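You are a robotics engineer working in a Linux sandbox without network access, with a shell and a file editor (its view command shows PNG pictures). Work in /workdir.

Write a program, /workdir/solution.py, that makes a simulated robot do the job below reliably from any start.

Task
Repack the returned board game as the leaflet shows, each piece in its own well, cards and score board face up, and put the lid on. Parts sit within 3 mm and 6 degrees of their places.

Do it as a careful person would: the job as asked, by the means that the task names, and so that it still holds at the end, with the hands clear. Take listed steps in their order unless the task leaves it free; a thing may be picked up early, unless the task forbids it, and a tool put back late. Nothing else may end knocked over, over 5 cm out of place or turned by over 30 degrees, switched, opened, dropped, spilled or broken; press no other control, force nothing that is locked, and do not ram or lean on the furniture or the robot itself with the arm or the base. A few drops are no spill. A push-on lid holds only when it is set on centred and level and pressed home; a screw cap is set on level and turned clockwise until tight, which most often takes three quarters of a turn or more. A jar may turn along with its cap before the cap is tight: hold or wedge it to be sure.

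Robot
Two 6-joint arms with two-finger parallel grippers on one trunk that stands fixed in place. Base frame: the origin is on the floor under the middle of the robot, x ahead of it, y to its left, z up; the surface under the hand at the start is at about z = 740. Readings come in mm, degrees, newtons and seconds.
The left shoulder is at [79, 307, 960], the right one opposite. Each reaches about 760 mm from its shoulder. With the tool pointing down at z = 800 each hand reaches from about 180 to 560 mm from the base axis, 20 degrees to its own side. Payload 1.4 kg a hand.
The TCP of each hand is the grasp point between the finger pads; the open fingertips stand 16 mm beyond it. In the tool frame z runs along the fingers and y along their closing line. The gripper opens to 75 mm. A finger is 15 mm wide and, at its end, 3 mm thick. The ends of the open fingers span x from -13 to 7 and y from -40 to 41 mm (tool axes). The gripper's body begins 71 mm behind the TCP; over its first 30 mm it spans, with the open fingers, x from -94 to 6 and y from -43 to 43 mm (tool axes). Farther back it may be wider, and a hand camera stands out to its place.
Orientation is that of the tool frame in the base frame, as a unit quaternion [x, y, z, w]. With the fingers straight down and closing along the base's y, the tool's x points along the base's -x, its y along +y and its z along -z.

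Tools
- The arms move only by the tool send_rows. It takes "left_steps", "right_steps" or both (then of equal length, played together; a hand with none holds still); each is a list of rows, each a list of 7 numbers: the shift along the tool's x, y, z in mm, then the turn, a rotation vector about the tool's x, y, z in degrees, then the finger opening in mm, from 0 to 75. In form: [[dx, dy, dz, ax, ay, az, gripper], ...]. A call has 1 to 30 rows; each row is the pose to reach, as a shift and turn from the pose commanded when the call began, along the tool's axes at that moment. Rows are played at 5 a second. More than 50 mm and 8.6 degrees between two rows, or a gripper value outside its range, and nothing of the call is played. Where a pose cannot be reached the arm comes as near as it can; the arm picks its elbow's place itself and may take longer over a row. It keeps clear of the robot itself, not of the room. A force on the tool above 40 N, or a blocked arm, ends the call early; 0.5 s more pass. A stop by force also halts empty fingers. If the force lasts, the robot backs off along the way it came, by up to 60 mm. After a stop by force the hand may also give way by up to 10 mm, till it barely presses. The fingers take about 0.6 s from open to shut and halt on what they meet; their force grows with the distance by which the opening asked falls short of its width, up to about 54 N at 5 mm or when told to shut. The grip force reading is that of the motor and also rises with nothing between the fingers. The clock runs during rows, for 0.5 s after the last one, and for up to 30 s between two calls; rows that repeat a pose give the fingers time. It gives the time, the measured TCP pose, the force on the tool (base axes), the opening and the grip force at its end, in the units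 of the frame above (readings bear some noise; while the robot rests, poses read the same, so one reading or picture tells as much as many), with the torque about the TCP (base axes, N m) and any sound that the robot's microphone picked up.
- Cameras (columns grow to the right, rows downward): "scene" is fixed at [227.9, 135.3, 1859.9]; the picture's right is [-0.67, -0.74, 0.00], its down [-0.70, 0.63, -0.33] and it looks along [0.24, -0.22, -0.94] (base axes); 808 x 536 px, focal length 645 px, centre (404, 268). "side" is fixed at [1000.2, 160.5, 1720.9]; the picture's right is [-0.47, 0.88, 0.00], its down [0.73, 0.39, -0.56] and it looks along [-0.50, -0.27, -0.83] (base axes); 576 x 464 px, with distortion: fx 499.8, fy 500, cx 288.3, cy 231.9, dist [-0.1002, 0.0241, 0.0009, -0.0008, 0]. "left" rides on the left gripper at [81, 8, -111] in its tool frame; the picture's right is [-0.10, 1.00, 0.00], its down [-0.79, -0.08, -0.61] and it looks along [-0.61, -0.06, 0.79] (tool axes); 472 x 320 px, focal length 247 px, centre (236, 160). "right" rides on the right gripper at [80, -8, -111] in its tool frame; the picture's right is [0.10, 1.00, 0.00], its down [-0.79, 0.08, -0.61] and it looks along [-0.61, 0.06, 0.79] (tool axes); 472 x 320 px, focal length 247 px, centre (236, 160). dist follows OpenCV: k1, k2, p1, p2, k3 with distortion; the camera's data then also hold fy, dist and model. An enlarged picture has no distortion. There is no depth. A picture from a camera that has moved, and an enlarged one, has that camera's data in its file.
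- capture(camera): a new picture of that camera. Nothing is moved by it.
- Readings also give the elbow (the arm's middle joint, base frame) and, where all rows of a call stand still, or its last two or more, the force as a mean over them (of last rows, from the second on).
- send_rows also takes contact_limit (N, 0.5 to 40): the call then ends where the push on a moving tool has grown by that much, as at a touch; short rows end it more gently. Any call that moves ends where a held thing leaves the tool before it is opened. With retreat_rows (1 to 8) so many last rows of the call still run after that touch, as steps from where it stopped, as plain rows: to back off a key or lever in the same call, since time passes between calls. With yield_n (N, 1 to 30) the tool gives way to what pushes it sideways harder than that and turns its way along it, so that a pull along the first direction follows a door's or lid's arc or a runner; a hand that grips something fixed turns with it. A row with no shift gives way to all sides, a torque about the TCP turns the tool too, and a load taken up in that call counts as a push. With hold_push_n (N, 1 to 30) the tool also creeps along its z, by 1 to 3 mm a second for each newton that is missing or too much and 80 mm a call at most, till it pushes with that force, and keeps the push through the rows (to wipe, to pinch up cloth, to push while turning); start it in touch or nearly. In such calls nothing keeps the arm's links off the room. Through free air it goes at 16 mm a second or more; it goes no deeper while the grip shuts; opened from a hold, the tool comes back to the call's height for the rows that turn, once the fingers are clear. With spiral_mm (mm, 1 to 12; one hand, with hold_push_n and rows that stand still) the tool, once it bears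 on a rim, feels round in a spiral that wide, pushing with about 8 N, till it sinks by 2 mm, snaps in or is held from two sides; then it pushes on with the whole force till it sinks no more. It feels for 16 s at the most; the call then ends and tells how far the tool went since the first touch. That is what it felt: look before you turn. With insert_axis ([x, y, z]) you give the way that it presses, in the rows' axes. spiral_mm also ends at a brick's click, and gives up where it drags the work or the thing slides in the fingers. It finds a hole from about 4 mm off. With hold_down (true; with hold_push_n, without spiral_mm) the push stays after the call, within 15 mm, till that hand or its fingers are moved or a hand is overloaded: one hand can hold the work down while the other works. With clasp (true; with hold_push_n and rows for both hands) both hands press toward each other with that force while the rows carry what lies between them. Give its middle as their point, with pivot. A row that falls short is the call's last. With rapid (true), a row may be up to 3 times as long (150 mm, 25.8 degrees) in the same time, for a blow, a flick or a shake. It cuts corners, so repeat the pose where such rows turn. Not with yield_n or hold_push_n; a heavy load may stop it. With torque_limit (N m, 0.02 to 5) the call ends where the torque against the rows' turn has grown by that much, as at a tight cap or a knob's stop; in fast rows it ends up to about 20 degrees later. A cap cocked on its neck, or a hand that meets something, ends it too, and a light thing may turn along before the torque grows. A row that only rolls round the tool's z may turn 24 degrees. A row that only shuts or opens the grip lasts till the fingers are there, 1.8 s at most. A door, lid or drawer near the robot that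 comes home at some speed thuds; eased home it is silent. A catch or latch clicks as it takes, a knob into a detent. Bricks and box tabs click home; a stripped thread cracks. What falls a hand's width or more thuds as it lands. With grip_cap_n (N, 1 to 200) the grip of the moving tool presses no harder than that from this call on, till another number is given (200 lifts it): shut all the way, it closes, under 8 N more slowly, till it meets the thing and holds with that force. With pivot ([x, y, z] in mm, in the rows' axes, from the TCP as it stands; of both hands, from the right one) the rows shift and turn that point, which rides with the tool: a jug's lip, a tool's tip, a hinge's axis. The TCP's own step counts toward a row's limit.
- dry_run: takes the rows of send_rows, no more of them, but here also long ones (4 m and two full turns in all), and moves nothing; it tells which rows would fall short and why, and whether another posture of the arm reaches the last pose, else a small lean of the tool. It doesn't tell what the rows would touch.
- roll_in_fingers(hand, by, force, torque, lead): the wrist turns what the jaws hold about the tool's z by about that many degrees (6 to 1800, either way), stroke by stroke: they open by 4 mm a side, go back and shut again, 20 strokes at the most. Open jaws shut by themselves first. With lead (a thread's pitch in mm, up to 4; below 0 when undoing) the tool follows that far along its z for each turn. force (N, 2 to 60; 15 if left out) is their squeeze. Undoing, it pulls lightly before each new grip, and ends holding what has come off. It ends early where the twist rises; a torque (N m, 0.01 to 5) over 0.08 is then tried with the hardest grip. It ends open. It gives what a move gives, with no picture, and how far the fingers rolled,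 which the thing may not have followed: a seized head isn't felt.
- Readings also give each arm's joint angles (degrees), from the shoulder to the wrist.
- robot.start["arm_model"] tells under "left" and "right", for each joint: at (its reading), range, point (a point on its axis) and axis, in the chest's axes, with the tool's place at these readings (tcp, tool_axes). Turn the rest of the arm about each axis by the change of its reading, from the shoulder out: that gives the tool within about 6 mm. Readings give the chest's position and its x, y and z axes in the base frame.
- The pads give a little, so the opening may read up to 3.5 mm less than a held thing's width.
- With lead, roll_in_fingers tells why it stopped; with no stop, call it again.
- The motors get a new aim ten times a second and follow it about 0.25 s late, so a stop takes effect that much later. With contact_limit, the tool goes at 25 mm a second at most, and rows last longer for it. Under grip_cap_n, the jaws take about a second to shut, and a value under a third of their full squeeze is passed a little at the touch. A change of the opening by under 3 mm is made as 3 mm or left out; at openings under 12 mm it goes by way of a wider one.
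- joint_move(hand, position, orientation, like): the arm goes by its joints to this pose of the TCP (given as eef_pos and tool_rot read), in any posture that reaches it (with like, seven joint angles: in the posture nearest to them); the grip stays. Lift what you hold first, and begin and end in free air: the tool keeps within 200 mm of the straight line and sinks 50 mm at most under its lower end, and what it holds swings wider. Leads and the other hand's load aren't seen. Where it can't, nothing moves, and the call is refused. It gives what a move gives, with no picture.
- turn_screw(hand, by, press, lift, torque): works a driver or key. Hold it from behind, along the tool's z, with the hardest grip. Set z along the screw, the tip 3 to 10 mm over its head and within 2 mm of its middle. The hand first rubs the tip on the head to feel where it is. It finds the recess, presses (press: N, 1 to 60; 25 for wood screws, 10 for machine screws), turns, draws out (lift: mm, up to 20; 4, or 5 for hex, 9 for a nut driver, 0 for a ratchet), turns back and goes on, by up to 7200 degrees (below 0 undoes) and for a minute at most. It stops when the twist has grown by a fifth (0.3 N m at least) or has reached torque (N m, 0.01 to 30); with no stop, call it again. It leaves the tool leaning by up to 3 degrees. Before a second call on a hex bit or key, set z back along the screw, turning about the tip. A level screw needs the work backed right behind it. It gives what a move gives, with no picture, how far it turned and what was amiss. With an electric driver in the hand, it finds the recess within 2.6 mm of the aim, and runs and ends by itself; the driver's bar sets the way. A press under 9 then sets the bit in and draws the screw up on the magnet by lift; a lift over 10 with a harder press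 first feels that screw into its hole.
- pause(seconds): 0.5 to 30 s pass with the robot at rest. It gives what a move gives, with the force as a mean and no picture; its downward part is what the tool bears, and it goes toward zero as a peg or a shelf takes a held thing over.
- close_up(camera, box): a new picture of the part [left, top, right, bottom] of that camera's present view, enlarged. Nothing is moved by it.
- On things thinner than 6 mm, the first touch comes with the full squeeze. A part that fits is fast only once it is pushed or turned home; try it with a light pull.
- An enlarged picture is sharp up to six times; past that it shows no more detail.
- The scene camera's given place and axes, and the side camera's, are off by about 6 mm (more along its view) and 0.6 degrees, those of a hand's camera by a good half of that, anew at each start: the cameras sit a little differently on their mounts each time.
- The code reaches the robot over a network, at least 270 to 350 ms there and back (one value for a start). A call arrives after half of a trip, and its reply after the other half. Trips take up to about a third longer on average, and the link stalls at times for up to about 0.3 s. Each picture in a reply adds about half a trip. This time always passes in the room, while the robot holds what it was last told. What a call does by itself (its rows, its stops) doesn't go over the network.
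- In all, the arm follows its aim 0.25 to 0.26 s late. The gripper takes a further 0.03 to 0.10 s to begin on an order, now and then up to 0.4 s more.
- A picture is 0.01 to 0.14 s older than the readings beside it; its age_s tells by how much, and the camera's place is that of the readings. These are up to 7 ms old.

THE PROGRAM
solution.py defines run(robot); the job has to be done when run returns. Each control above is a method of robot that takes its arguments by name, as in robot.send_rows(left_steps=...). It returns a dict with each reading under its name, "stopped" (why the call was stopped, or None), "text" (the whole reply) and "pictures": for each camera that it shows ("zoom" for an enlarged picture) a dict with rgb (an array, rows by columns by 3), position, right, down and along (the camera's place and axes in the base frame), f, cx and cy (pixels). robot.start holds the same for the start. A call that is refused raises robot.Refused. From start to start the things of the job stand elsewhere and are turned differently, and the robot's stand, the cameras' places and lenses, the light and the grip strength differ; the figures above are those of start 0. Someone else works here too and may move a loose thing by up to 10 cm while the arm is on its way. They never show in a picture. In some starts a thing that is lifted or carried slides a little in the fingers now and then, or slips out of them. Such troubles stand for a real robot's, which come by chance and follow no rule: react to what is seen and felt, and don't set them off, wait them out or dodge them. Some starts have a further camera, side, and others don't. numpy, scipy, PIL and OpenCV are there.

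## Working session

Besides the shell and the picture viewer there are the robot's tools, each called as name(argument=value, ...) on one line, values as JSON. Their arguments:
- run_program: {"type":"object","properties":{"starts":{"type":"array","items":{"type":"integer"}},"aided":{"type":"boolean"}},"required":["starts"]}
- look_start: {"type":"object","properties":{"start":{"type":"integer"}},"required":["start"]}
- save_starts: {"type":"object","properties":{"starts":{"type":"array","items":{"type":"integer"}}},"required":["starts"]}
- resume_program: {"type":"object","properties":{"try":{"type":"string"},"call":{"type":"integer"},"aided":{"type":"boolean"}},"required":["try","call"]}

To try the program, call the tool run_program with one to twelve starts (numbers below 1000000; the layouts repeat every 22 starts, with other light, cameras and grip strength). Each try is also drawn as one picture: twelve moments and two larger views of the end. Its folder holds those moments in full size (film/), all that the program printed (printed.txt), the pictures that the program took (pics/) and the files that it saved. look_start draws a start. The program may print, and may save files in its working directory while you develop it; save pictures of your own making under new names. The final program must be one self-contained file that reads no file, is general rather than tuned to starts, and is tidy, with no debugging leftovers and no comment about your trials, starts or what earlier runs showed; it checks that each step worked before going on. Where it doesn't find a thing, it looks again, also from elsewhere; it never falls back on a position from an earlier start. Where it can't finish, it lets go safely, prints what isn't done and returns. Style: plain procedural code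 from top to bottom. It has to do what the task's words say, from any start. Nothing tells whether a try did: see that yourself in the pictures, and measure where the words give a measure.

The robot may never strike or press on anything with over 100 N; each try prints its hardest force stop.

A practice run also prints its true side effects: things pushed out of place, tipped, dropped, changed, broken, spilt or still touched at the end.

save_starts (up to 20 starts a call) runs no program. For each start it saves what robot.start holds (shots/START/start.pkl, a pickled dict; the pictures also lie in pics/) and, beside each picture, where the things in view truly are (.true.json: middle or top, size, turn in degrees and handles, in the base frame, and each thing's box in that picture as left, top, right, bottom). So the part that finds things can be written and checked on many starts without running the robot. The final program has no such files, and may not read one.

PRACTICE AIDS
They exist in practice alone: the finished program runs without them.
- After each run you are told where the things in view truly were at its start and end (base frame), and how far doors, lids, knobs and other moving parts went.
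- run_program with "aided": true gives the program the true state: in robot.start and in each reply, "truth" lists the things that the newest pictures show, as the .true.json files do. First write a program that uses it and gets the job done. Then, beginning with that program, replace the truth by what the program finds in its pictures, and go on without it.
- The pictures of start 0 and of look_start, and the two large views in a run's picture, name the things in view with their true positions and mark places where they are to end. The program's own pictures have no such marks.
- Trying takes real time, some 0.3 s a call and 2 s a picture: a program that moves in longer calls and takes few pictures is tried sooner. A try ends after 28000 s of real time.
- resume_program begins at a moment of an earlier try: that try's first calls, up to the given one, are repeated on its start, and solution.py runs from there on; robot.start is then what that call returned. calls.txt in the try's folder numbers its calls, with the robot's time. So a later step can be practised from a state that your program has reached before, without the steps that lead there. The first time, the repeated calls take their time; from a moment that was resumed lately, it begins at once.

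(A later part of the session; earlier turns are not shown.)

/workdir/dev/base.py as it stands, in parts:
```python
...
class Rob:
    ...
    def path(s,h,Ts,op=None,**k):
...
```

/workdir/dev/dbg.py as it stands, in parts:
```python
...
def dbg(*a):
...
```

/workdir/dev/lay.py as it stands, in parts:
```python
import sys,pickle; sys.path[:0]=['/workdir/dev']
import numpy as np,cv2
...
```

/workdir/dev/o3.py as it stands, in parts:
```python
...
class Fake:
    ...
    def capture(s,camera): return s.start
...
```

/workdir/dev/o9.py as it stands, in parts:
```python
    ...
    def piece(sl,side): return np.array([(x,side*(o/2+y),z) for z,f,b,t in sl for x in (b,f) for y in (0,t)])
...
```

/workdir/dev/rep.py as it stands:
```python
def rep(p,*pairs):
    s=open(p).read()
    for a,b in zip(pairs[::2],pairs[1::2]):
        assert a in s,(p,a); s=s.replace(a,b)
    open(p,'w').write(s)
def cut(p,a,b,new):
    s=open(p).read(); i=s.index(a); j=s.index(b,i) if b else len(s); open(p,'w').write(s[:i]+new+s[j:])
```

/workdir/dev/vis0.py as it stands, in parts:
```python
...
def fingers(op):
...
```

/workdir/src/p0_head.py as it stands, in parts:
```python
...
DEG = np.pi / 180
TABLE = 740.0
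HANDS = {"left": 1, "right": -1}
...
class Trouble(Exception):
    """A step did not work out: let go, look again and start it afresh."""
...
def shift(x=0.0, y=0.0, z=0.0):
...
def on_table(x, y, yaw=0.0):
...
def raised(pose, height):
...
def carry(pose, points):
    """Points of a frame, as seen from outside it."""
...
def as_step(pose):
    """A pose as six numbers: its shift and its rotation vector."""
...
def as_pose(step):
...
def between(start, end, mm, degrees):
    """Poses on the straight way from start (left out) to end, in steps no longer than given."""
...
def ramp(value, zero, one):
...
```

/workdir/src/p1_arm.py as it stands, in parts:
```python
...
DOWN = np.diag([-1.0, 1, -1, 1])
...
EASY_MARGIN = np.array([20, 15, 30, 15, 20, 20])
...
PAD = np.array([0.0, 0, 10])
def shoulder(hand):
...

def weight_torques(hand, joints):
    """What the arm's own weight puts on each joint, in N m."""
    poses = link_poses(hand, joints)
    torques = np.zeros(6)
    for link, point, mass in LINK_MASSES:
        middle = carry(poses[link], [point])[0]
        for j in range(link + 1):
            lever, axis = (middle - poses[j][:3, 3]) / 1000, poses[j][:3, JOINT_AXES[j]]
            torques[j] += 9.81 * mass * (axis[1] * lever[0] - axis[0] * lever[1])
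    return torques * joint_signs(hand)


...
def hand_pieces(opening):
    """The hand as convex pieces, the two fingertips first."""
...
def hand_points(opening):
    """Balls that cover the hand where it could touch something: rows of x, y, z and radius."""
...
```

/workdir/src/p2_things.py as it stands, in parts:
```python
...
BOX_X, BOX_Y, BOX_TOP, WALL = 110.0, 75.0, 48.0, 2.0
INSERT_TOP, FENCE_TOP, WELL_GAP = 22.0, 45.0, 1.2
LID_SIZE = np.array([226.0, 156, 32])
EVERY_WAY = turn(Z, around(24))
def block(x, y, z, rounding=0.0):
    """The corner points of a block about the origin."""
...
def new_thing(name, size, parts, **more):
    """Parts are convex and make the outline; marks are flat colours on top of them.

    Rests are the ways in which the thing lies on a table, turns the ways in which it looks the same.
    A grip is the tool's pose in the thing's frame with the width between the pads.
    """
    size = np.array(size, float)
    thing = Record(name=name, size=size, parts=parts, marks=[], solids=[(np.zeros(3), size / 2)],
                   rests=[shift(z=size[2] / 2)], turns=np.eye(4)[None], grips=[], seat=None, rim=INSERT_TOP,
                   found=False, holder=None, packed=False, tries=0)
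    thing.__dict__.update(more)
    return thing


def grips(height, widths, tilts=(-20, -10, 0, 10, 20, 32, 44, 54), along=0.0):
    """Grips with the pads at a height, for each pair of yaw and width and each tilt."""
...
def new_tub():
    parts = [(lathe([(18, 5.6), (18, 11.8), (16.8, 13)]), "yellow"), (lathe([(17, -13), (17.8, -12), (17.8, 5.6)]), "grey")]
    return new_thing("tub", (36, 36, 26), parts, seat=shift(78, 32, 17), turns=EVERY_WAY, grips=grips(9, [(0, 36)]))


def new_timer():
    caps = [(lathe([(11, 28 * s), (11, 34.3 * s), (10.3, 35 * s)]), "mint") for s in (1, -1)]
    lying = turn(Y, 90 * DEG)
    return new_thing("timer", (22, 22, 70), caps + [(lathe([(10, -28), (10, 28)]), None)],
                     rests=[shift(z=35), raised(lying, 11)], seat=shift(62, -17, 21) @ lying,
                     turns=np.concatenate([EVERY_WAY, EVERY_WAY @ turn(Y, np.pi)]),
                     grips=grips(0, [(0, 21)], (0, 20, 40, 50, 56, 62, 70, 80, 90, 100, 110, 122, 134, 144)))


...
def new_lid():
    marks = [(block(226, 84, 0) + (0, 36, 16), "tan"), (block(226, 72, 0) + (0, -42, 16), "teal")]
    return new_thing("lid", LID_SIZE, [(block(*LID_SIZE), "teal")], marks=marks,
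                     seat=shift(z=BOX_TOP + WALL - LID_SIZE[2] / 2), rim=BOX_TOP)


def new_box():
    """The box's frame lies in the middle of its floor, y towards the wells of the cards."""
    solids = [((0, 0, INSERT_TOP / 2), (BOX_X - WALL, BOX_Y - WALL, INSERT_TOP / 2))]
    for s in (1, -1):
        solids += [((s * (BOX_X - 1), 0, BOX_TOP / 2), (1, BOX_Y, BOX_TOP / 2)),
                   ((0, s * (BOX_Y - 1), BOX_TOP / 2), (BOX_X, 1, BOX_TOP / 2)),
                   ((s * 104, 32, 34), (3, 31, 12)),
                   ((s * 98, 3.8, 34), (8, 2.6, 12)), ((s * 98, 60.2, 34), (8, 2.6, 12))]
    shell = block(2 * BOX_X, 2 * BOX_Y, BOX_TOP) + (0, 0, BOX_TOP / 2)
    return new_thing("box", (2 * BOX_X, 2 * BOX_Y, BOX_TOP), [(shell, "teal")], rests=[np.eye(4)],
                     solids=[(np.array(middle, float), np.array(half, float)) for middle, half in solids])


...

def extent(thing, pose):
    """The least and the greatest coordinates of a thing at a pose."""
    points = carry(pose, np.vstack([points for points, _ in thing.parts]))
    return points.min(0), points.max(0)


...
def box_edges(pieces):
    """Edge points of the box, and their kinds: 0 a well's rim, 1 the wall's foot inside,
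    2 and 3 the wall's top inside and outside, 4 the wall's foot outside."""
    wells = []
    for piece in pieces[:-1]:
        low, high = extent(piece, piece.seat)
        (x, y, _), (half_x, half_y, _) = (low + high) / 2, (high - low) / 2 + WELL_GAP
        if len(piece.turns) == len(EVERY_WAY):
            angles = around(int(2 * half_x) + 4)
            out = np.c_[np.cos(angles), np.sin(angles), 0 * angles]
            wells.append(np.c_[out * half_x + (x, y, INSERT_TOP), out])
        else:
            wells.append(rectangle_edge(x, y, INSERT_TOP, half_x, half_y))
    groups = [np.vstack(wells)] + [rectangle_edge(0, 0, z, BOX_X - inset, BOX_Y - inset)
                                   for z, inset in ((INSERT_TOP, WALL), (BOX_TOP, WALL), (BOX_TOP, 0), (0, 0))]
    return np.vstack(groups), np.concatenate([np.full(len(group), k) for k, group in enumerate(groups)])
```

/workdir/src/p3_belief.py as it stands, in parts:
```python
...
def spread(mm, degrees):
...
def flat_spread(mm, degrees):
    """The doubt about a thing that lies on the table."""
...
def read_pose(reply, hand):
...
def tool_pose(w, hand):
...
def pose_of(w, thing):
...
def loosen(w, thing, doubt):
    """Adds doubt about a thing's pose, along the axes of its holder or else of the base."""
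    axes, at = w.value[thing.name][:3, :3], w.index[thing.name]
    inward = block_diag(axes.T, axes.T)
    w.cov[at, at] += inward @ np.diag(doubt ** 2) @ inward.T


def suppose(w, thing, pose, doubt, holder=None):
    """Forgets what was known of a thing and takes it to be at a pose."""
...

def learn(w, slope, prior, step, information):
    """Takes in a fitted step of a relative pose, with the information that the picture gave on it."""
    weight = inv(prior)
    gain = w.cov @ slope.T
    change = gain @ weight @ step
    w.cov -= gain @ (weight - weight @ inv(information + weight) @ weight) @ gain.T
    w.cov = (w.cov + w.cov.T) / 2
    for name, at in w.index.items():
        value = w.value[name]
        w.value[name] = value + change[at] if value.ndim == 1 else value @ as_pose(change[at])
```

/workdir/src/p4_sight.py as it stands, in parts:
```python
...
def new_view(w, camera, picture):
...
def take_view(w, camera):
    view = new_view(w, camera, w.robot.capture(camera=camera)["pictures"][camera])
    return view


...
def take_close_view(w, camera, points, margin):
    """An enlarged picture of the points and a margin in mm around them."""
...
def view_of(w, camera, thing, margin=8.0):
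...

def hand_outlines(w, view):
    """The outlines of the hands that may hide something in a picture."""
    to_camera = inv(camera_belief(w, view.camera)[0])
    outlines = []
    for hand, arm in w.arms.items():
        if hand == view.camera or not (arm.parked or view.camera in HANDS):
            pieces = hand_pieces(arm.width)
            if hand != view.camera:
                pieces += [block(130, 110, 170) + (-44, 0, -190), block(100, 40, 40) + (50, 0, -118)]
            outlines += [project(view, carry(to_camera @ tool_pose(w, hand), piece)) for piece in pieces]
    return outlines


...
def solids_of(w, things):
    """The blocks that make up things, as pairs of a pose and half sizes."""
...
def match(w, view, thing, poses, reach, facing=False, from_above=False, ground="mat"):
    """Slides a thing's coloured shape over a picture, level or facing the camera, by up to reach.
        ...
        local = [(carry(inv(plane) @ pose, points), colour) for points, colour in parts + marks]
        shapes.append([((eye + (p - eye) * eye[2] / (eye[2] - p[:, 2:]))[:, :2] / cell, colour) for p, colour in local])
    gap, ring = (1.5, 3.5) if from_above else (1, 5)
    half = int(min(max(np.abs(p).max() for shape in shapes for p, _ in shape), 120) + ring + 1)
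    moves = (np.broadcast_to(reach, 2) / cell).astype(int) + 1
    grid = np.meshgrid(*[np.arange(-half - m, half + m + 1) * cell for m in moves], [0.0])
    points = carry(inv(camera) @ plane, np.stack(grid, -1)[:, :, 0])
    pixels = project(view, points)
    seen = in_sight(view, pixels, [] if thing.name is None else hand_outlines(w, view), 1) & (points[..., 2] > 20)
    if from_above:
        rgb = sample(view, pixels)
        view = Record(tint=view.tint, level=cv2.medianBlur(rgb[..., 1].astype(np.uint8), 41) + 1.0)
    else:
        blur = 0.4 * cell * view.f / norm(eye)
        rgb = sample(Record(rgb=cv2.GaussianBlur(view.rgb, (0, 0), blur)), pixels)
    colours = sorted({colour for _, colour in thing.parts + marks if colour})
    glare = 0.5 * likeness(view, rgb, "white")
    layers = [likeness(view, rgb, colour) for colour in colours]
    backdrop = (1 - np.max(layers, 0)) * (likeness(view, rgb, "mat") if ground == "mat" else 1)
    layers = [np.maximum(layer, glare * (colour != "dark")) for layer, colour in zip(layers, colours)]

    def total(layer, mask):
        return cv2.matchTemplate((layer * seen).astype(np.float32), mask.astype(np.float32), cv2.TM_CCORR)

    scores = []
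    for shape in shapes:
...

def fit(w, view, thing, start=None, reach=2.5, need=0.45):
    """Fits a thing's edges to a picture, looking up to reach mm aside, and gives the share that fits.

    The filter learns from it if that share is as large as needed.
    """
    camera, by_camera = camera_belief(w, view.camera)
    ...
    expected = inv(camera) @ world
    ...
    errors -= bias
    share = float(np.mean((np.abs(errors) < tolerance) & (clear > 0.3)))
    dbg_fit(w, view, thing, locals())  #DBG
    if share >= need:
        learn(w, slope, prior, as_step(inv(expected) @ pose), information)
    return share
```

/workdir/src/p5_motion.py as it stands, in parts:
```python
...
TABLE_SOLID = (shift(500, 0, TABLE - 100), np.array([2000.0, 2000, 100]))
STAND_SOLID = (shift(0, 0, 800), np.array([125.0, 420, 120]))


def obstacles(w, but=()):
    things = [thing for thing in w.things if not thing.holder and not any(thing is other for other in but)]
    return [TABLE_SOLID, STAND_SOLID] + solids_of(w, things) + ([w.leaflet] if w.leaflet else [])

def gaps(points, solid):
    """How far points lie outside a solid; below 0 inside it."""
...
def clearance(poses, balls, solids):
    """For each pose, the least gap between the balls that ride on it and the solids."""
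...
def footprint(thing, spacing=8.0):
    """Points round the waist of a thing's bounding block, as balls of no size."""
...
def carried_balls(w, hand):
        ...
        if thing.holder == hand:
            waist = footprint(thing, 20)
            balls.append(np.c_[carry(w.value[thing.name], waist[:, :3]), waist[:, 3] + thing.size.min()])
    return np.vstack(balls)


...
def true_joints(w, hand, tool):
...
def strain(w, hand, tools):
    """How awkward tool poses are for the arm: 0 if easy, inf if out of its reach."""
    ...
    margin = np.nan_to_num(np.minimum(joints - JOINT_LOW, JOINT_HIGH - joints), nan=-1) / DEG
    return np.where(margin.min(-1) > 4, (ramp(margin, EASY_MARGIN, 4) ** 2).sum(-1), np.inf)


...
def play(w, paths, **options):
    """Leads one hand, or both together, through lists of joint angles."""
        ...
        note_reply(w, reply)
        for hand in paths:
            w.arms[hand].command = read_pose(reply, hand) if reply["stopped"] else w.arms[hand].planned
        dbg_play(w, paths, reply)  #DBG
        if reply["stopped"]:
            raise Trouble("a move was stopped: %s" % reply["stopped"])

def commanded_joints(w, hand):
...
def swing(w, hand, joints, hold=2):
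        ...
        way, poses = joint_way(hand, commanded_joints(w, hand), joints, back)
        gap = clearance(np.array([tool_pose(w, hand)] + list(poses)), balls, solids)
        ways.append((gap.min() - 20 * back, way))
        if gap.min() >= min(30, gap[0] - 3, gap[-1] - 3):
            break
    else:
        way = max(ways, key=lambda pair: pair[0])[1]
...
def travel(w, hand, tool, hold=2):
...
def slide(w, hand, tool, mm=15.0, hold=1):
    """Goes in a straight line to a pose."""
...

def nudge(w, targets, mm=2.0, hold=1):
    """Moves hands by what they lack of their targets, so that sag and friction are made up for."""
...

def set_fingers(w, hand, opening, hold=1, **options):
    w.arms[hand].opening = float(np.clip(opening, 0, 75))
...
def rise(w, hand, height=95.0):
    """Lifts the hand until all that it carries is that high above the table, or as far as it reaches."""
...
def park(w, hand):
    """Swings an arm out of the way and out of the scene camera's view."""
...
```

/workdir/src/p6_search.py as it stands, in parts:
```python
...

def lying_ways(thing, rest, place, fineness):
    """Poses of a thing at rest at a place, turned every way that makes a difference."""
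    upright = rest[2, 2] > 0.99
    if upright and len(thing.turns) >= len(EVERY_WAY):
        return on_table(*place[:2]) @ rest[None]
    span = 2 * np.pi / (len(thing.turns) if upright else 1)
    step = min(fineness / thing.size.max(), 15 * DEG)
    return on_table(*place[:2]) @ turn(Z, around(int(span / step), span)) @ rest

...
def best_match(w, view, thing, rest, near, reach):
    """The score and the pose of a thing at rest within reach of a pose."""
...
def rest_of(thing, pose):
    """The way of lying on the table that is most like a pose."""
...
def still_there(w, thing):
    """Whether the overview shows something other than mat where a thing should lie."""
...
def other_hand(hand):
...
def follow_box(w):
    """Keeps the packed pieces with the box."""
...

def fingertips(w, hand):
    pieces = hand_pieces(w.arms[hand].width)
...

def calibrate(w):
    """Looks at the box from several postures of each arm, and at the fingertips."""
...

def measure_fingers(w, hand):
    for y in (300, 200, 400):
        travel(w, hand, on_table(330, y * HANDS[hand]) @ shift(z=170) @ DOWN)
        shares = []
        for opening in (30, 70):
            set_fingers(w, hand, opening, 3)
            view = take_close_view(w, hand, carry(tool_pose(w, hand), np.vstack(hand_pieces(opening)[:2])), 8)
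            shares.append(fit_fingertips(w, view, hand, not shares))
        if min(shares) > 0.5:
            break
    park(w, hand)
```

```bash
cd /workdir; python - <<'E'
import sys; sys.path.insert(0,'dev')
from rep import *
rep('src/p1_arm.py','''def weight_torques(''','''def stand_gap(hand, tools):
    """How far tool poses are from those that the robot refuses as too near its own stand."""
    points = carry(tools, [(80, 0, -111), (-44, 0, -166), (-44, 0, -95), (0, 0, 0), (-80, 0, -60)])
    shelf = norm(np.maximum(points[..., ::2] - (182, 869), 0), axis=-1)
    foot = np.hypot(norm(points[..., :2] - shoulder(hand)[:2], axis=-1), np.maximum(points[..., 2] - 988, 0)) - 76
    return (np.minimum(shelf, foot) - (2, 11, 56, 9, 4)).min(-1)


def weight_torques(''')
rep('src/p2_things.py','''    thing.__dict__.update(more)
''','''    thing.__dict__.update(more)
    thing.round = len(thing.turns) >= len(EVERY_WAY)
''','if len(piece.turns) == len(EVERY_WAY):','if piece.round and piece.seat[2, 2] > 0.5:',
'''def extent(thing, pose):''','''def nearest_turn(thing, pose, like):
    """Of the poses in which a thing looks just as it does at one, that which is turned most like another."""
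    poses = pose @ thing.turns
    return poses[np.argmax((poses[:, :3, :3] * like[:3, :3]).sum((1, 2)))]


def extent(thing, pose):''',
'[(block(*LID_SIZE), "teal")], marks=marks','[(block(*LID_SIZE), "teal"), (block(226, 156, 0) + (0, 0, 16), "tan")], marks=marks',
'grips=grips(9, [(0, 36)])','grips=grips(9.5, [(0, 36)])',
'''    return new_thing("timer",''','''    lying_grips = [(shift(-2.5) @ pose, width) for pose, width in grips(0, [(0, 21)], (70, 80, 90, 100, 110, 122, 134, 144))]
    return new_thing("timer",''','grips=grips(0, [(0, 21)], (0, 20, 40, 50, 56, 62, 70, 80, 90, 100, 110, 122, 134, 144))','grips=grips(0, [(0, 21)], (54, 58)) + grips(20, [(0, 21)]) + lying_grips',
'''    return new_thing("box", (2 * BOX_X, 2 * BOX_Y, BOX_TOP), [(shell, "teal")], rests=[np.eye(4)],''','''    walls = [(x, s * (BOX_Y - 1), 0) for s in (1, -1) for x in (-60, 0, 60)] + [(s * (BOX_X - 1), -35, 90) for s in (1, -1)]
    pinches = [(shift(x, y) @ pose, width) for x, y, yaw in walls
               for pose, width in grips(38, [(yaw, WALL), (yaw + 180, WALL)], (-15, 0, 15, 30, 45))]
    return new_thing("box", (2 * BOX_X, 2 * BOX_Y, BOX_TOP), [(shell, "teal")], rests=[np.eye(4)], grips=pinches,''')
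rep('src/p3_belief.py','''    inward = block_diag(axes.T, axes.T)
''','''    inward = block_diag(axes.T, axes.T)
    inward[5] *= 0.01 if thing.round else 1
''')
rep('src/p4_sight.py','need=0.45):','need=0.45, surprise=np.inf):','''    The filter learns from it if that share is as large as needed.
''','''    The filter learns from it if that share is as large as needed. A fit that lies more spreads
    from what was expected than the surprise allows counts as none.
''','''    share = float(np.mean((np.abs(errors) < tolerance) & (clear > 0.3)))
''','''    step = as_step(inv(expected) @ pose)
    share = np.mean((np.abs(errors) < tolerance) & (clear > 0.3)) * (step @ inv(prior) @ step < surprise ** 2)
''','as_step(inv(expected) @ pose), information)','step, information)',
'''    view = new_view(w, camera, w.robot.capture(camera=camera)["pictures"][camera])
    return view
''','''    return new_view(w, camera, w.robot.capture(camera=camera)["pictures"][camera])
''','[] if thing.name is None else hand_outlines(w, view)','hand_outlines(w, view)','np.maximum(layer, glare * (colour != "dark")) for layer, colour in zip(layers, colours)','np.maximum(layer, glare) for layer in layers')
rep('src/p5_motion.py','''STAND_SOLID = (shift(0, 0, 800), np.array([125.0, 420, 120]))
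''','','[TABLE_SOLID, STAND_SOLID]','[TABLE_SOLID]',
'''    return np.where(margin.min(-1) > 4, (ramp(margin, EASY_MARGIN, 4) ** 2).sum(-1), np.inf)
''','''    room = stand_gap(hand, tools)
    cost = (ramp(margin, EASY_MARGIN, 4) ** 2).sum(-1) + ramp(room, 35, 15) ** 2
    return np.where((margin.min(-1) > 4) & (room > 15), cost, np.inf)
''','''        for hand in paths:
            w.arms[hand].command = read_pose(reply, hand) if reply["stopped"] else w.arms[hand].planned
''','''        reason = reply["stopped"] or next((key for key in reply if "out of reach" in key), None)
        for hand in paths:
            w.arms[hand].command = read_pose(reply, hand) if reason else w.arms[hand].planned
''','''        if reply["stopped"]:
            raise Trouble("a move was stopped: %s" % reply["stopped"])''','''        if reason:
            raise Trouble("a move ended early: %s" % reason)''',
'''        gap = clearance(np.array([tool_pose(w, hand)] + list(poses)), balls, solids)
        ways.append((gap.min() - 20 * back, way))
        if gap.min() >= min(30, gap[0] - 3, gap[-1] - 3):
            break
''','''        poses = np.array([w.arms[hand].command] + list(poses))
        spare = min(gap.min() - min(30, gap[0] - 3, gap[-1] - 3)
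                    for gap in (clearance(poses, balls, solids), stand_gap(hand, poses)))
        ways.append((spare - 20 * back, way))
        if spare >= 0:
            break
''')
cut('src/p5_motion.py','def nudge(','def set_fingers','''def lead(w, ways, hold=1):
    """Takes hands from where they truly are through poses, so that sag and friction are made up for."""
    paths = {}
    for hand, way in ways.items():
        bias = commanded_joints(w, hand) - true_joints(w, hand, tool_pose(w, hand))
        paths[hand] = list(true_joints(w, hand, np.array(way + way[-1:] * hold)) + bias)
    play(w, paths)


def correction(now, goal, degrees):
    """The move that takes one pose to another, less the turns about the base axes that are too small to make."""
    spin = Rotation.from_matrix(goal[:3, :3] @ now[:3, :3].T).as_rotvec()
    spin *= np.abs(spin) > np.asarray(degrees) * DEG
    return as_pose(np.r_[goal[:3, 3], spin]) @ shift(*-now[:3, 3])


def close_in(w, hand, rider, goal, mm, degrees, tries=3, pace=4.0):
    """Steers a frame that rides on the tool to a goal, till the readings put it within mm on each axis."""
    for _ in range(tries):
        tool = tool_pose(w, hand)
        move = correction(tool @ rider, goal, degrees)
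        if (np.abs((goal - tool @ rider)[:3, 3]) < mm).all() and np.allclose(move[:3, :3], np.eye(3)):
            return
        lead(w, {hand: between(tool, move @ tool, pace, 2)})


''')
rep('src/p6_search.py','len(thing.turns) >= len(EVERY_WAY)','thing.round')
cut('src/p6_search.py','def fingertips(','def calibrate','')
cut('src/p6_search.py','def measure_fingers',None,'''def measure_fingers(w, hand):
    """Finds where the camera sits on the hand, from the fingertips in its pictures."""
    for y in (300, 200, 400):
        travel(w, hand, on_table(330, y * HANDS[hand]) @ shift(z=170) @ DOWN)
        shares = []
        for opening in (70, 30):
            set_fingers(w, hand, opening, 3)
            pieces = hand_pieces(w.arms[hand].width + 0.2)
            tips = new_thing(None, (40, 40, 40), list(zip(pieces, ("dark", "dark", None, None))), holder=hand)
            view = take_close_view(w, hand, carry(tool_pose(w, hand), np.vstack(pieces[:2])), 8)
            shares.append(fit(w, view, tips, reach=9, need=0.7))
        if min(shares) >= 0.7:
            break
    park(w, hand)
''')
E
cat > src/p7_plan.py <<'E'


# ---------------------------------------------------------------- planning grips

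REACH_IN = np.array([0.0, 12, 30, 52, 75])
OPEN_TO_GRIP, OPEN_TO_RELEASE = 14.0, 6.0
SPOTS = np.array([(x, y) for x in range(250, 540, 40) for y in range(-400, 401, 40)], float)


def approach(tools, distances, upright=False):
    """For each tool pose, poses on the way to it: from straight above, or else half along the fingers."""
    back = np.array([0, 0, 1.0]) - (0 if upright else 1) * tools[..., :3, 2]
    ways = np.repeat(tools[..., None, :, :], len(distances), -3)
    ways[..., :3, 3] += (back / norm(back, axis=-1, keepdims=True))[..., None, :] * np.array(distances)[:, None]
    return ways


def best_way(w, hand, ways, opening, near, far, extra=0.0):
    """The least cost among ways of the tool, and that way's index.

    The hand may pass close by the near solids, and should keep well clear of the far ones.
    """
    costs = strain(w, hand, ways).max(1) + 2 * (1 + ways[:, 0, 2, 2]) + extra
    balls, best = hand_points(min(opening, 75)), (np.inf, 0)
    for k in np.argsort(costs):
        if costs[k] >= best[0]:
            break
        gap = clearance(ways[k], balls, far).min()
        if gap > 3 and clearance(ways[k], balls, near).min() > 1:
            best = min(best, (costs[k] + 2 * ramp(gap, 18, 3) ** 2, k))
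    return best


def way_to_thing(w, hand, thing, pose, grip, like=None):
    """The cost of a grip on a thing at rest at a pose, and the best way round to take it."""
    poses = pose @ thing.turns
    tools = poses @ grip[0]
    near = [TABLE_SOLID, (pose, thing.size / 2 - 1)]
    far = obstacles(w, [thing])[1:]
    if w.box.found and gaps(pose[:3, 3], (pose_of(w, w.box), w.box.size / 2 + (0, 0, 50))) < 0:
        near, far = near + far, []
    extra = 0 if like is None else np.nan_to_num(norm(true_joints(w, hand, tools) - like, axis=1))
    cost, k = best_way(w, hand, approach(tools, REACH_IN), grip[1] + OPEN_TO_GRIP, near, far, extra)
    return cost, poses[k]


def way_to_seat(w, hand, piece, grip, box, like=None):
    """The cost of putting a piece into a box with a grip, and the pose in the box at which to let it go."""
    seats, opening = piece.seat @ piece.turns, grip[1] + OPEN_TO_RELEASE
    balls = hand_points(opening)
    drops = np.maximum(0, INSERT_TOP + 2 - (carry(seats @ grip[0], balls[:, :3])[..., 2] - balls[:, 3]).min(1))
    seats[:, 2, 3] += drops
    tools = box @ seats @ grip[0]
    upright = -tools[:, 2, 2]
    fits = (upright > np.cos(26 * DEG)) & (extent(piece, piece.seat)[0][2] + drops < piece.rim - 2.5)
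    extra = np.where(fits, 12 * (1 - upright), np.inf)
    if like is not None:
        extra += np.nan_to_num(norm(true_joints(w, hand, tools) - like, axis=1))
    packed = [other for other in w.pieces if other.packed]
    near = [(box @ shift(*middle), half) for middle, half in w.box.solids]
    near += [(box @ other.seat, other.size / 2) for other in packed]
    far = obstacles(w, packed + [piece, w.box]) if norm((box - pose_of(w, w.box))[:3]) < 5 else []
    cost, k = best_way(w, hand, approach(tools, REACH_IN[:4], True), opening, near, far, extra)
    return cost, seats[k]


def possible(options):
    """The options that can be done, cheapest first; each begins with its cost."""
    return sorted((option for option in options if np.isfinite(option[0])), key=lambda option: option[0])


def ways_in(w, piece, box):
    return possible((way_to_seat(w, hand, piece, grip, box)[0], hand, grip) for hand in HANDS for grip in piece.grips)


def direct_plan(w, piece, pose, entries):
    """The cost, the hand and the grip with which a piece best goes from a pose into its well."""
    best = (np.inf, None, None)
    for cost, hand, grip in entries:
        if cost < best[0]:
            best = min(best, (cost + way_to_thing(w, hand, piece, pose, grip)[0], hand, grip), key=lambda plan: plan[0])
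    return best


def free_spots(w, thing, keep_clear=()):
    """Places on the mat with room for a thing, each with a cost that grows as the room shrinks."""
    points = np.c_[SPOTS, np.full(len(SPOTS), TABLE + 8)]
    solids = obstacles(w, [thing])[1:] + list(keep_clear)
    room = np.min([gaps(points, solid) for solid in solids], 0) - thing.size.max() / 2
    cost = np.where(room > 18, 2 * ramp(room, 70, 18) ** 2, np.inf) + norm(SPOTS - pose_of(w, thing)[:2, 3], axis=1) / 600
    return possible(zip(cost, SPOTS))


def resting_plans(w, piece, hand, grip, rest, keep_clear=()):
    """Where a hand could put a piece down with a grip: the cost and the pose, for the best few places."""
    spots = [(cost + abs(norm(spot - shoulder(hand)[:2]) - 360) / 120, spot) for cost, spot in free_spots(w, piece, keep_clear)]
    return possible((cost + way[0], way[1]) for cost, spot in possible(spots)[:6]
                    for pose in lying_ways(piece, rest, spot, 0.5 * piece.size.max(), 45 * DEG)
                    for way in [way_to_thing(w, hand, piece, pose, grip)])


def staging_plan(w, piece, entries, keep_clear=()):
    """The cost, the hand, the grip and the pose for setting a piece down where it is easily put into its well."""
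    pose = pose_of(w, piece)
    picks = possible((way_to_thing(w, hand, piece, pose, grip)[0], hand, grip) for hand in HANDS for grip in piece.grips)
    best = (np.inf, None, None, None)
    for first, hand, grip in picks:
        for rest in piece.rests:
            upended = abs(abs(rest[2, 2]) - abs(piece.seat[2, 2])) > 0.5
            if first + 8 * upended >= best[0]:
                continue
            for second, place in resting_plans(w, piece, hand, grip, rest, keep_clear)[:10]:
                if first + second + 8 * upended < best[0]:
                    third = 8 if upended else min(direct_plan(w, piece, place, entries)[0], 8)
                    best = min(best, (first + second + third, hand, grip, place), key=lambda plan: plan[0])
    return best
E
cat > src/p8_pieces.py <<'E'


# ---------------------------------------------------------------- keeping things in sight

def find_again(w, view, thing, reach):
    """Matches and fits a thing that lies about where it was; tells whether it is there."""
    pose = pose_of(w, thing)
    if pose[2, 3] < TABLE + rest_of(thing, pose)[2, 3] + 4:
        score, start = best_match(w, view, thing, rest_of(thing, pose), pose, reach)
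        start, doubt = nearest_turn(thing, start, pose), flat_spread(2, 3)
    else:
        (score, start), doubt = match(w, view, thing, [pose], reach, ground="any")[0], spread(2, 3)
    moved = as_step(inv(pose) @ start) / spread(10, 10)
    dbg("  again", thing.name, round(score, 2), moved * 10)  #DBG
    if score < 0.2:
        return False
    if np.abs(moved).max() > 1:
        suppose(w, thing, start, 4 * doubt)
    loosen(w, thing, doubt)
    return fit(w, view, thing, start, 6 if thing.size.max() > 100 else 3.5, 0.55) >= 0.55


def follow(w, view, thing, need=0.55):
    """Fits a thing that should be where it was, but may have been pushed or have slid in the fingers."""
    if fit(w, view, thing, need=need, surprise=5) >= need:
        return True
    pose = pose_of(w, thing)
    loosen(w, thing, flat_spread(4, 2) if thing is w.box else spread((2, 2, 3), 6))
    if fit(w, view, thing, reach=5, need=need) >= need:
        return True
    if thing is w.box or not thing.holder:
        return find_again(w, view, thing, 30)
    loosen(w, thing, spread(6, 15))
    return fit(w, view, thing, match(w, view, thing, [pose], 18, facing=True, ground="any")[0][1], 5, need) >= need


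def see(w, hand, thing, margin=8.0):
    if not follow(w, view_of(w, hand, thing, margin), thing):
        thing.found = bool(thing.holder)
        raise Trouble("the %s is not where it was" % thing.name)
    if thing is w.box:
        follow_box(w)


def locate(w, hand, thing):
    """Makes sure that nothing has been moved, and finds a thing exactly from the hand above it."""
    w.overview = take_view(w, "scene")
    gone = [other for other in w.things if other.found and not other.packed and not still_there(w, other)]
    if gone or not find_again(w, view_of(w, hand, thing, 24), thing, 22):
        for other in gone or [thing]:
            other.found = False
        raise Trouble("the %s is not where it was" % (gone or [thing])[0].name)


# ---------------------------------------------------------------- handling the pieces

GRIP_FORCE = 20
CARRY_HEIGHT = BOX_TOP + 14


def take_over(w, hand):
    park(w, other_hand(hand))
    rise(w, hand)


def pick_up(w, hand, piece, grip):
    take_over(w, hand)
    w.arms[hand].opening = min(grip[1] + OPEN_TO_GRIP, 75)
    tool = way_to_thing(w, hand, piece, pose_of(w, piece), grip)[1] @ grip[0]
    travel(w, hand, approach(tool, REACH_IN)[-1])
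    locate(w, hand, piece)
    cost, pose = way_to_thing(w, hand, piece, pose_of(w, piece), grip, true_joints(w, hand, tool))
    if not np.isfinite(cost):
        raise Trouble("the %s cannot be gripped as planned" % piece.name)
    way_round = inv(pose_of(w, piece)) @ pose @ grip[0]
    above = extent(piece, pose)[1][2] + 4 - carry(pose @ grip[0], [(0, 0, 16)])[0, 2]
    for distance, mm in ((min(above / 0.88, 40), (1.5, 1.5, 2)), (0, (0.8, 0.8, 1)), (0, (0.5, 0.5, 0.8))):
        goal = approach(pose_of(w, piece) @ way_round, [distance])[0]
        close_in(w, hand, shift(*PAD), goal @ shift(*PAD), mm, 1.5, pace=8 if distance else 4)
        if mm[0] > 0.5:
            see(w, hand, piece)
    dbg("  grip error", as_step(inv(pose_of(w, piece) @ way_round) @ tool_pose(w, hand)) / spread(1, 1))  #DBG
    set_fingers(w, hand, 0, 3, grip_cap_n=GRIP_FORCE)
    dbg("  width", w.arms[hand].width, grip[1])  #DBG
    if abs(w.arms[hand].width - grip[1] + 1) > 4.5:
        piece.found = False
        raise Trouble("the fingers missed the %s" % piece.name)
    suppose(w, piece, pose_of(w, piece), spread(0.6, 1.5), hand)
    piece.width = grip[1]
    slide(w, hand, approach(tool_pose(w, hand), [22])[0], 6, 0)
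    rise(w, hand, CARRY_HEIGHT)
    see_held(w, hand, piece)


def see_held(w, hand, piece):
    if w.arms[hand].width < piece.width / 2:
        raise Trouble("the %s has slipped out of the fingers" % piece.name)
    loosen(w, piece, spread(0.2, 0.4))
    see(w, hand, piece)


def release(w, hand, piece, rest, doubt):
    """Opens the fingers a little, and draws the hand back from a piece that should come to rest at a pose."""
    set_fingers(w, hand, piece.width + OPEN_TO_RELEASE, 2)
    suppose(w, piece, rest, doubt)
    tool = tool_pose(w, hand)
    lead(w, {hand: between(tool, approach(tool, [38])[0], 6, 2)})


def put_down(w, hand, piece, place):
    """Sets a piece that is held down on the mat."""
    tool = place @ inv(w.value[piece.name])
    travel(w, hand, approach(tool, [CARRY_HEIGHT])[0])
    see_held(w, hand, piece)
    for distance in (10, 0.5):
        goal = approach(place @ inv(w.value[piece.name]), [distance])[0] @ w.value[piece.name]
        close_in(w, hand, w.value[piece.name], goal, (2, 2, 1), 2, pace=8 if distance > 5 else 2.5)
    touch_down(w, hand)
    release(w, hand, piece, place, flat_spread(3, 4))
    piece.found = find_again(w, view_of(w, hand, piece, 24), piece, 22)


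def touch_down(w, hand):
    """Lowers the hand till what it holds stands on something."""
    start = tool_pose(w, hand)
    for depth in (3, 6, 9):
        lead(w, {hand: between(tool_pose(w, hand), raised(tool_pose(w, hand), -3), 1.5, 2)})
        dbg("  touch", depth, (start - tool_pose(w, hand))[2, 3], w.arms[hand].force)  #DBG
        if (start - tool_pose(w, hand))[2, 3] < depth - 2:
            return


def misfit(w, piece):
    """How far a piece lies from its seat, along and about the axes of the box."""
    pose = inv(pose_of(w, w.box)) @ pose_of(w, piece)
    seat = nearest_turn(piece, piece.seat, pose)
    if piece.round:
        spin = np.cross(seat[:3, 2], pose[:3, 2])
    else:
        spin = Rotation.from_matrix(pose[:3, :3] @ seat[:3, :3].T).as_rotvec()
    return (pose - seat)[:3, 3], spin / DEG


def check_seat(w, hand, piece):
    """Looks whether a piece lies in its well."""
    see(w, hand, w.box)
    suppose(w, piece, pose_of(w, w.box) @ nearest_turn(piece, piece.seat, inv(pose_of(w, w.box)) @ pose_of(w, piece)),
            spread((1, 1, 3), 4))
    view = view_of(w, hand, piece, 14)
    fit(w, view, w.box, need=0.5, surprise=5)
    piece.found = fit(w, view, piece, reach=3, need=0.6) >= 0.6
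    offset, spin = misfit(w, piece)
    piece.packed = piece.found and np.abs(offset).max() < 2.5 and np.abs(spin).max() < (10 if piece.round else 6)
    dbg("SEAT", piece.name, piece.packed, offset, spin)  #DBG
    return piece.packed


def insert(w, hand, piece):
    """Lowers a piece that is held into its well, watching both, and lets it go there."""
    cost, free = way_to_seat(w, hand, piece, (inv(w.value[piece.name]), piece.width), pose_of(w, w.box))
    if not np.isfinite(cost):
        raise Trouble("the %s is not held so that it can go into its well" % piece.name)
    low, high = extent(piece, free)
    depth = piece.rim - low[2]
    turns = np.array([1.5, 1.5, np.degrees(0.7 / (high - low)[:2].max())])

    def steer(height, mm, aside=(0, 0), tries=3, pace=4.0):
        goal = pose_of(w, w.box) @ shift(*aside, depth + height) @ free
        close_in(w, hand, w.value[piece.name], goal, mm, turns, tries, pace)

    def look():
        view = view_of(w, hand, piece, 22)
        loosen(w, piece, spread(0.1, 0.3))
        if not (follow(w, view, piece) and follow(w, view, w.box, 0.45)):
            raise Trouble("the %s or the box is lost from sight" % piece.name)
        dbg("  look", as_step(inv(free) @ inv(pose_of(w, w.box)) @ pose_of(w, piece))[3:] / DEG, (inv(pose_of(w, w.box)) @ pose_of(w, piece) - free)[:3, 3] - (0, 0, depth), w.arms[hand].force)  #DBG
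        return (inv(pose_of(w, w.box)) @ pose_of(w, piece) - free)[:3, 3] - (0, 0, depth)

    travel(w, hand, raised(pose_of(w, w.box) @ free, CARRY_HEIGHT - low[2]) @ inv(w.value[piece.name]))
    see_held(w, hand, piece)
    see(w, hand, w.box)
    steer(8, 1.0, pace=8)
    see(w, hand, w.box)
    see_held(w, hand, piece)
    toward = (inv(pose_of(w, w.box)) @ tool_pose(w, hand))[:2, 0]
    for aside in np.array([0, 1.0, -1.0, 0, 2.0, -2.0])[:, None] * toward:
        for _ in range(4):
            steer(2, (0.3, 0.3, 0.8), aside)
            if np.abs(look()[:2] - aside).max() < 0.45:
                break
        for height in (0, -2, -4.5):
            steer(max(height, -depth), (0.3, 0.3, 0.5), aside, 1, 1.5)
        if look()[2] < -2:
            break
        lead(w, {hand: between(tool_pose(w, hand), raised(tool_pose(w, hand), 6), 2, 2)})
    else:
        raise Trouble("the %s does not go into its well" % piece.name)
    for height in np.linspace(-4.5, -depth, int(max(depth - 4.5, 0) / 4) + 2)[1:]:
        steer(height, (0.6, 0.6, 0.5), aside, 1, 2)
    look()  #DBG
    release(w, hand, piece, pose_of(w, piece), spread(2, 4))
    if not check_seat(w, hand, piece):
        raise Trouble("the %s has not settled in its well" % piece.name)


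def set_aside(w, piece, entries, keep_clear=(), limit=np.inf):
    """Moves a piece to a better place on the mat, if one is found at a cost under the limit."""
    cost, hand, grip, place = staging_plan(w, piece, entries, keep_clear)
    dbg("STAGE", piece.name, round(cost, 1), hand, None if place is None else place[:3, 3])  #DBG
    if cost < limit:
        pick_up(w, hand, piece, grip)
        put_down(w, hand, piece, place)
    return cost < limit


def make_room(w, piece, keep_clear=()):
    """Moves the nearest neighbour away from a piece that cannot be gripped."""
    place = pose_of(w, piece)[:3, 3]
    others = [other for other in w.pieces if other is not piece and other.found and not other.packed]
    for other in sorted(others, key=lambda other: gaps(place, solids_of(w, [other])[0]))[:3]:
        if set_aside(w, other, [], list(keep_clear) + [(shift(*place), np.full(3, 90.0))]):
            return
    raise Trouble("no hand can grip the %s" % piece.name)


def pack(w, piece):
    """Takes a piece one step towards its well."""
    entries = ways_in(w, piece, pose_of(w, w.box))
    cost, hand, grip = direct_plan(w, piece, pose_of(w, piece), entries)
    dbg("PACK", piece.name, round(cost, 1), hand, grip and np.degrees(np.arccos(-(piece.seat @ grip[0])[2, 2])).round())  #DBG
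    if cost > 3 and set_aside(w, piece, entries, limit=cost - 1):
        return
    if not np.isfinite(cost):
        return make_room(w, piece)
    pick_up(w, hand, piece, grip)
    insert(w, hand, piece)
E
python - <<'E'
import sys; sys.path.insert(0,'/workdir/dev')
from rep import *
rep('/workdir/src/p6_search.py','def lying_ways(thing, rest, place, fineness):','def lying_ways(thing, rest, place, fineness, coarsest=15 * DEG):','''    span = 2 * np.pi / (len(thing.turns) if upright else 1)
    step = min(fineness / thing.size.max(), 15 * DEG)
''','''    span = 2 * np.pi / (len(thing.turns) if upright else len(thing.turns) // len(EVERY_WAY))
    step = min(fineness / thing.size.max(), coarsest)
''')
rep('/workdir/src/p5_motion.py','''            waist = footprint(thing, 20)
            balls.append(np.c_[carry(w.value[thing.name], waist[:, :3]), waist[:, 3] + thing.size.min()])
''','''            waist = footprint(thing, 20)
            corners = np.vstack([waist[:, :3], block(*thing.size)])
            balls.append(np.c_[carry(w.value[thing.name], corners), np.zeros(len(corners))])
''')
E
```

```text
(no output)
```

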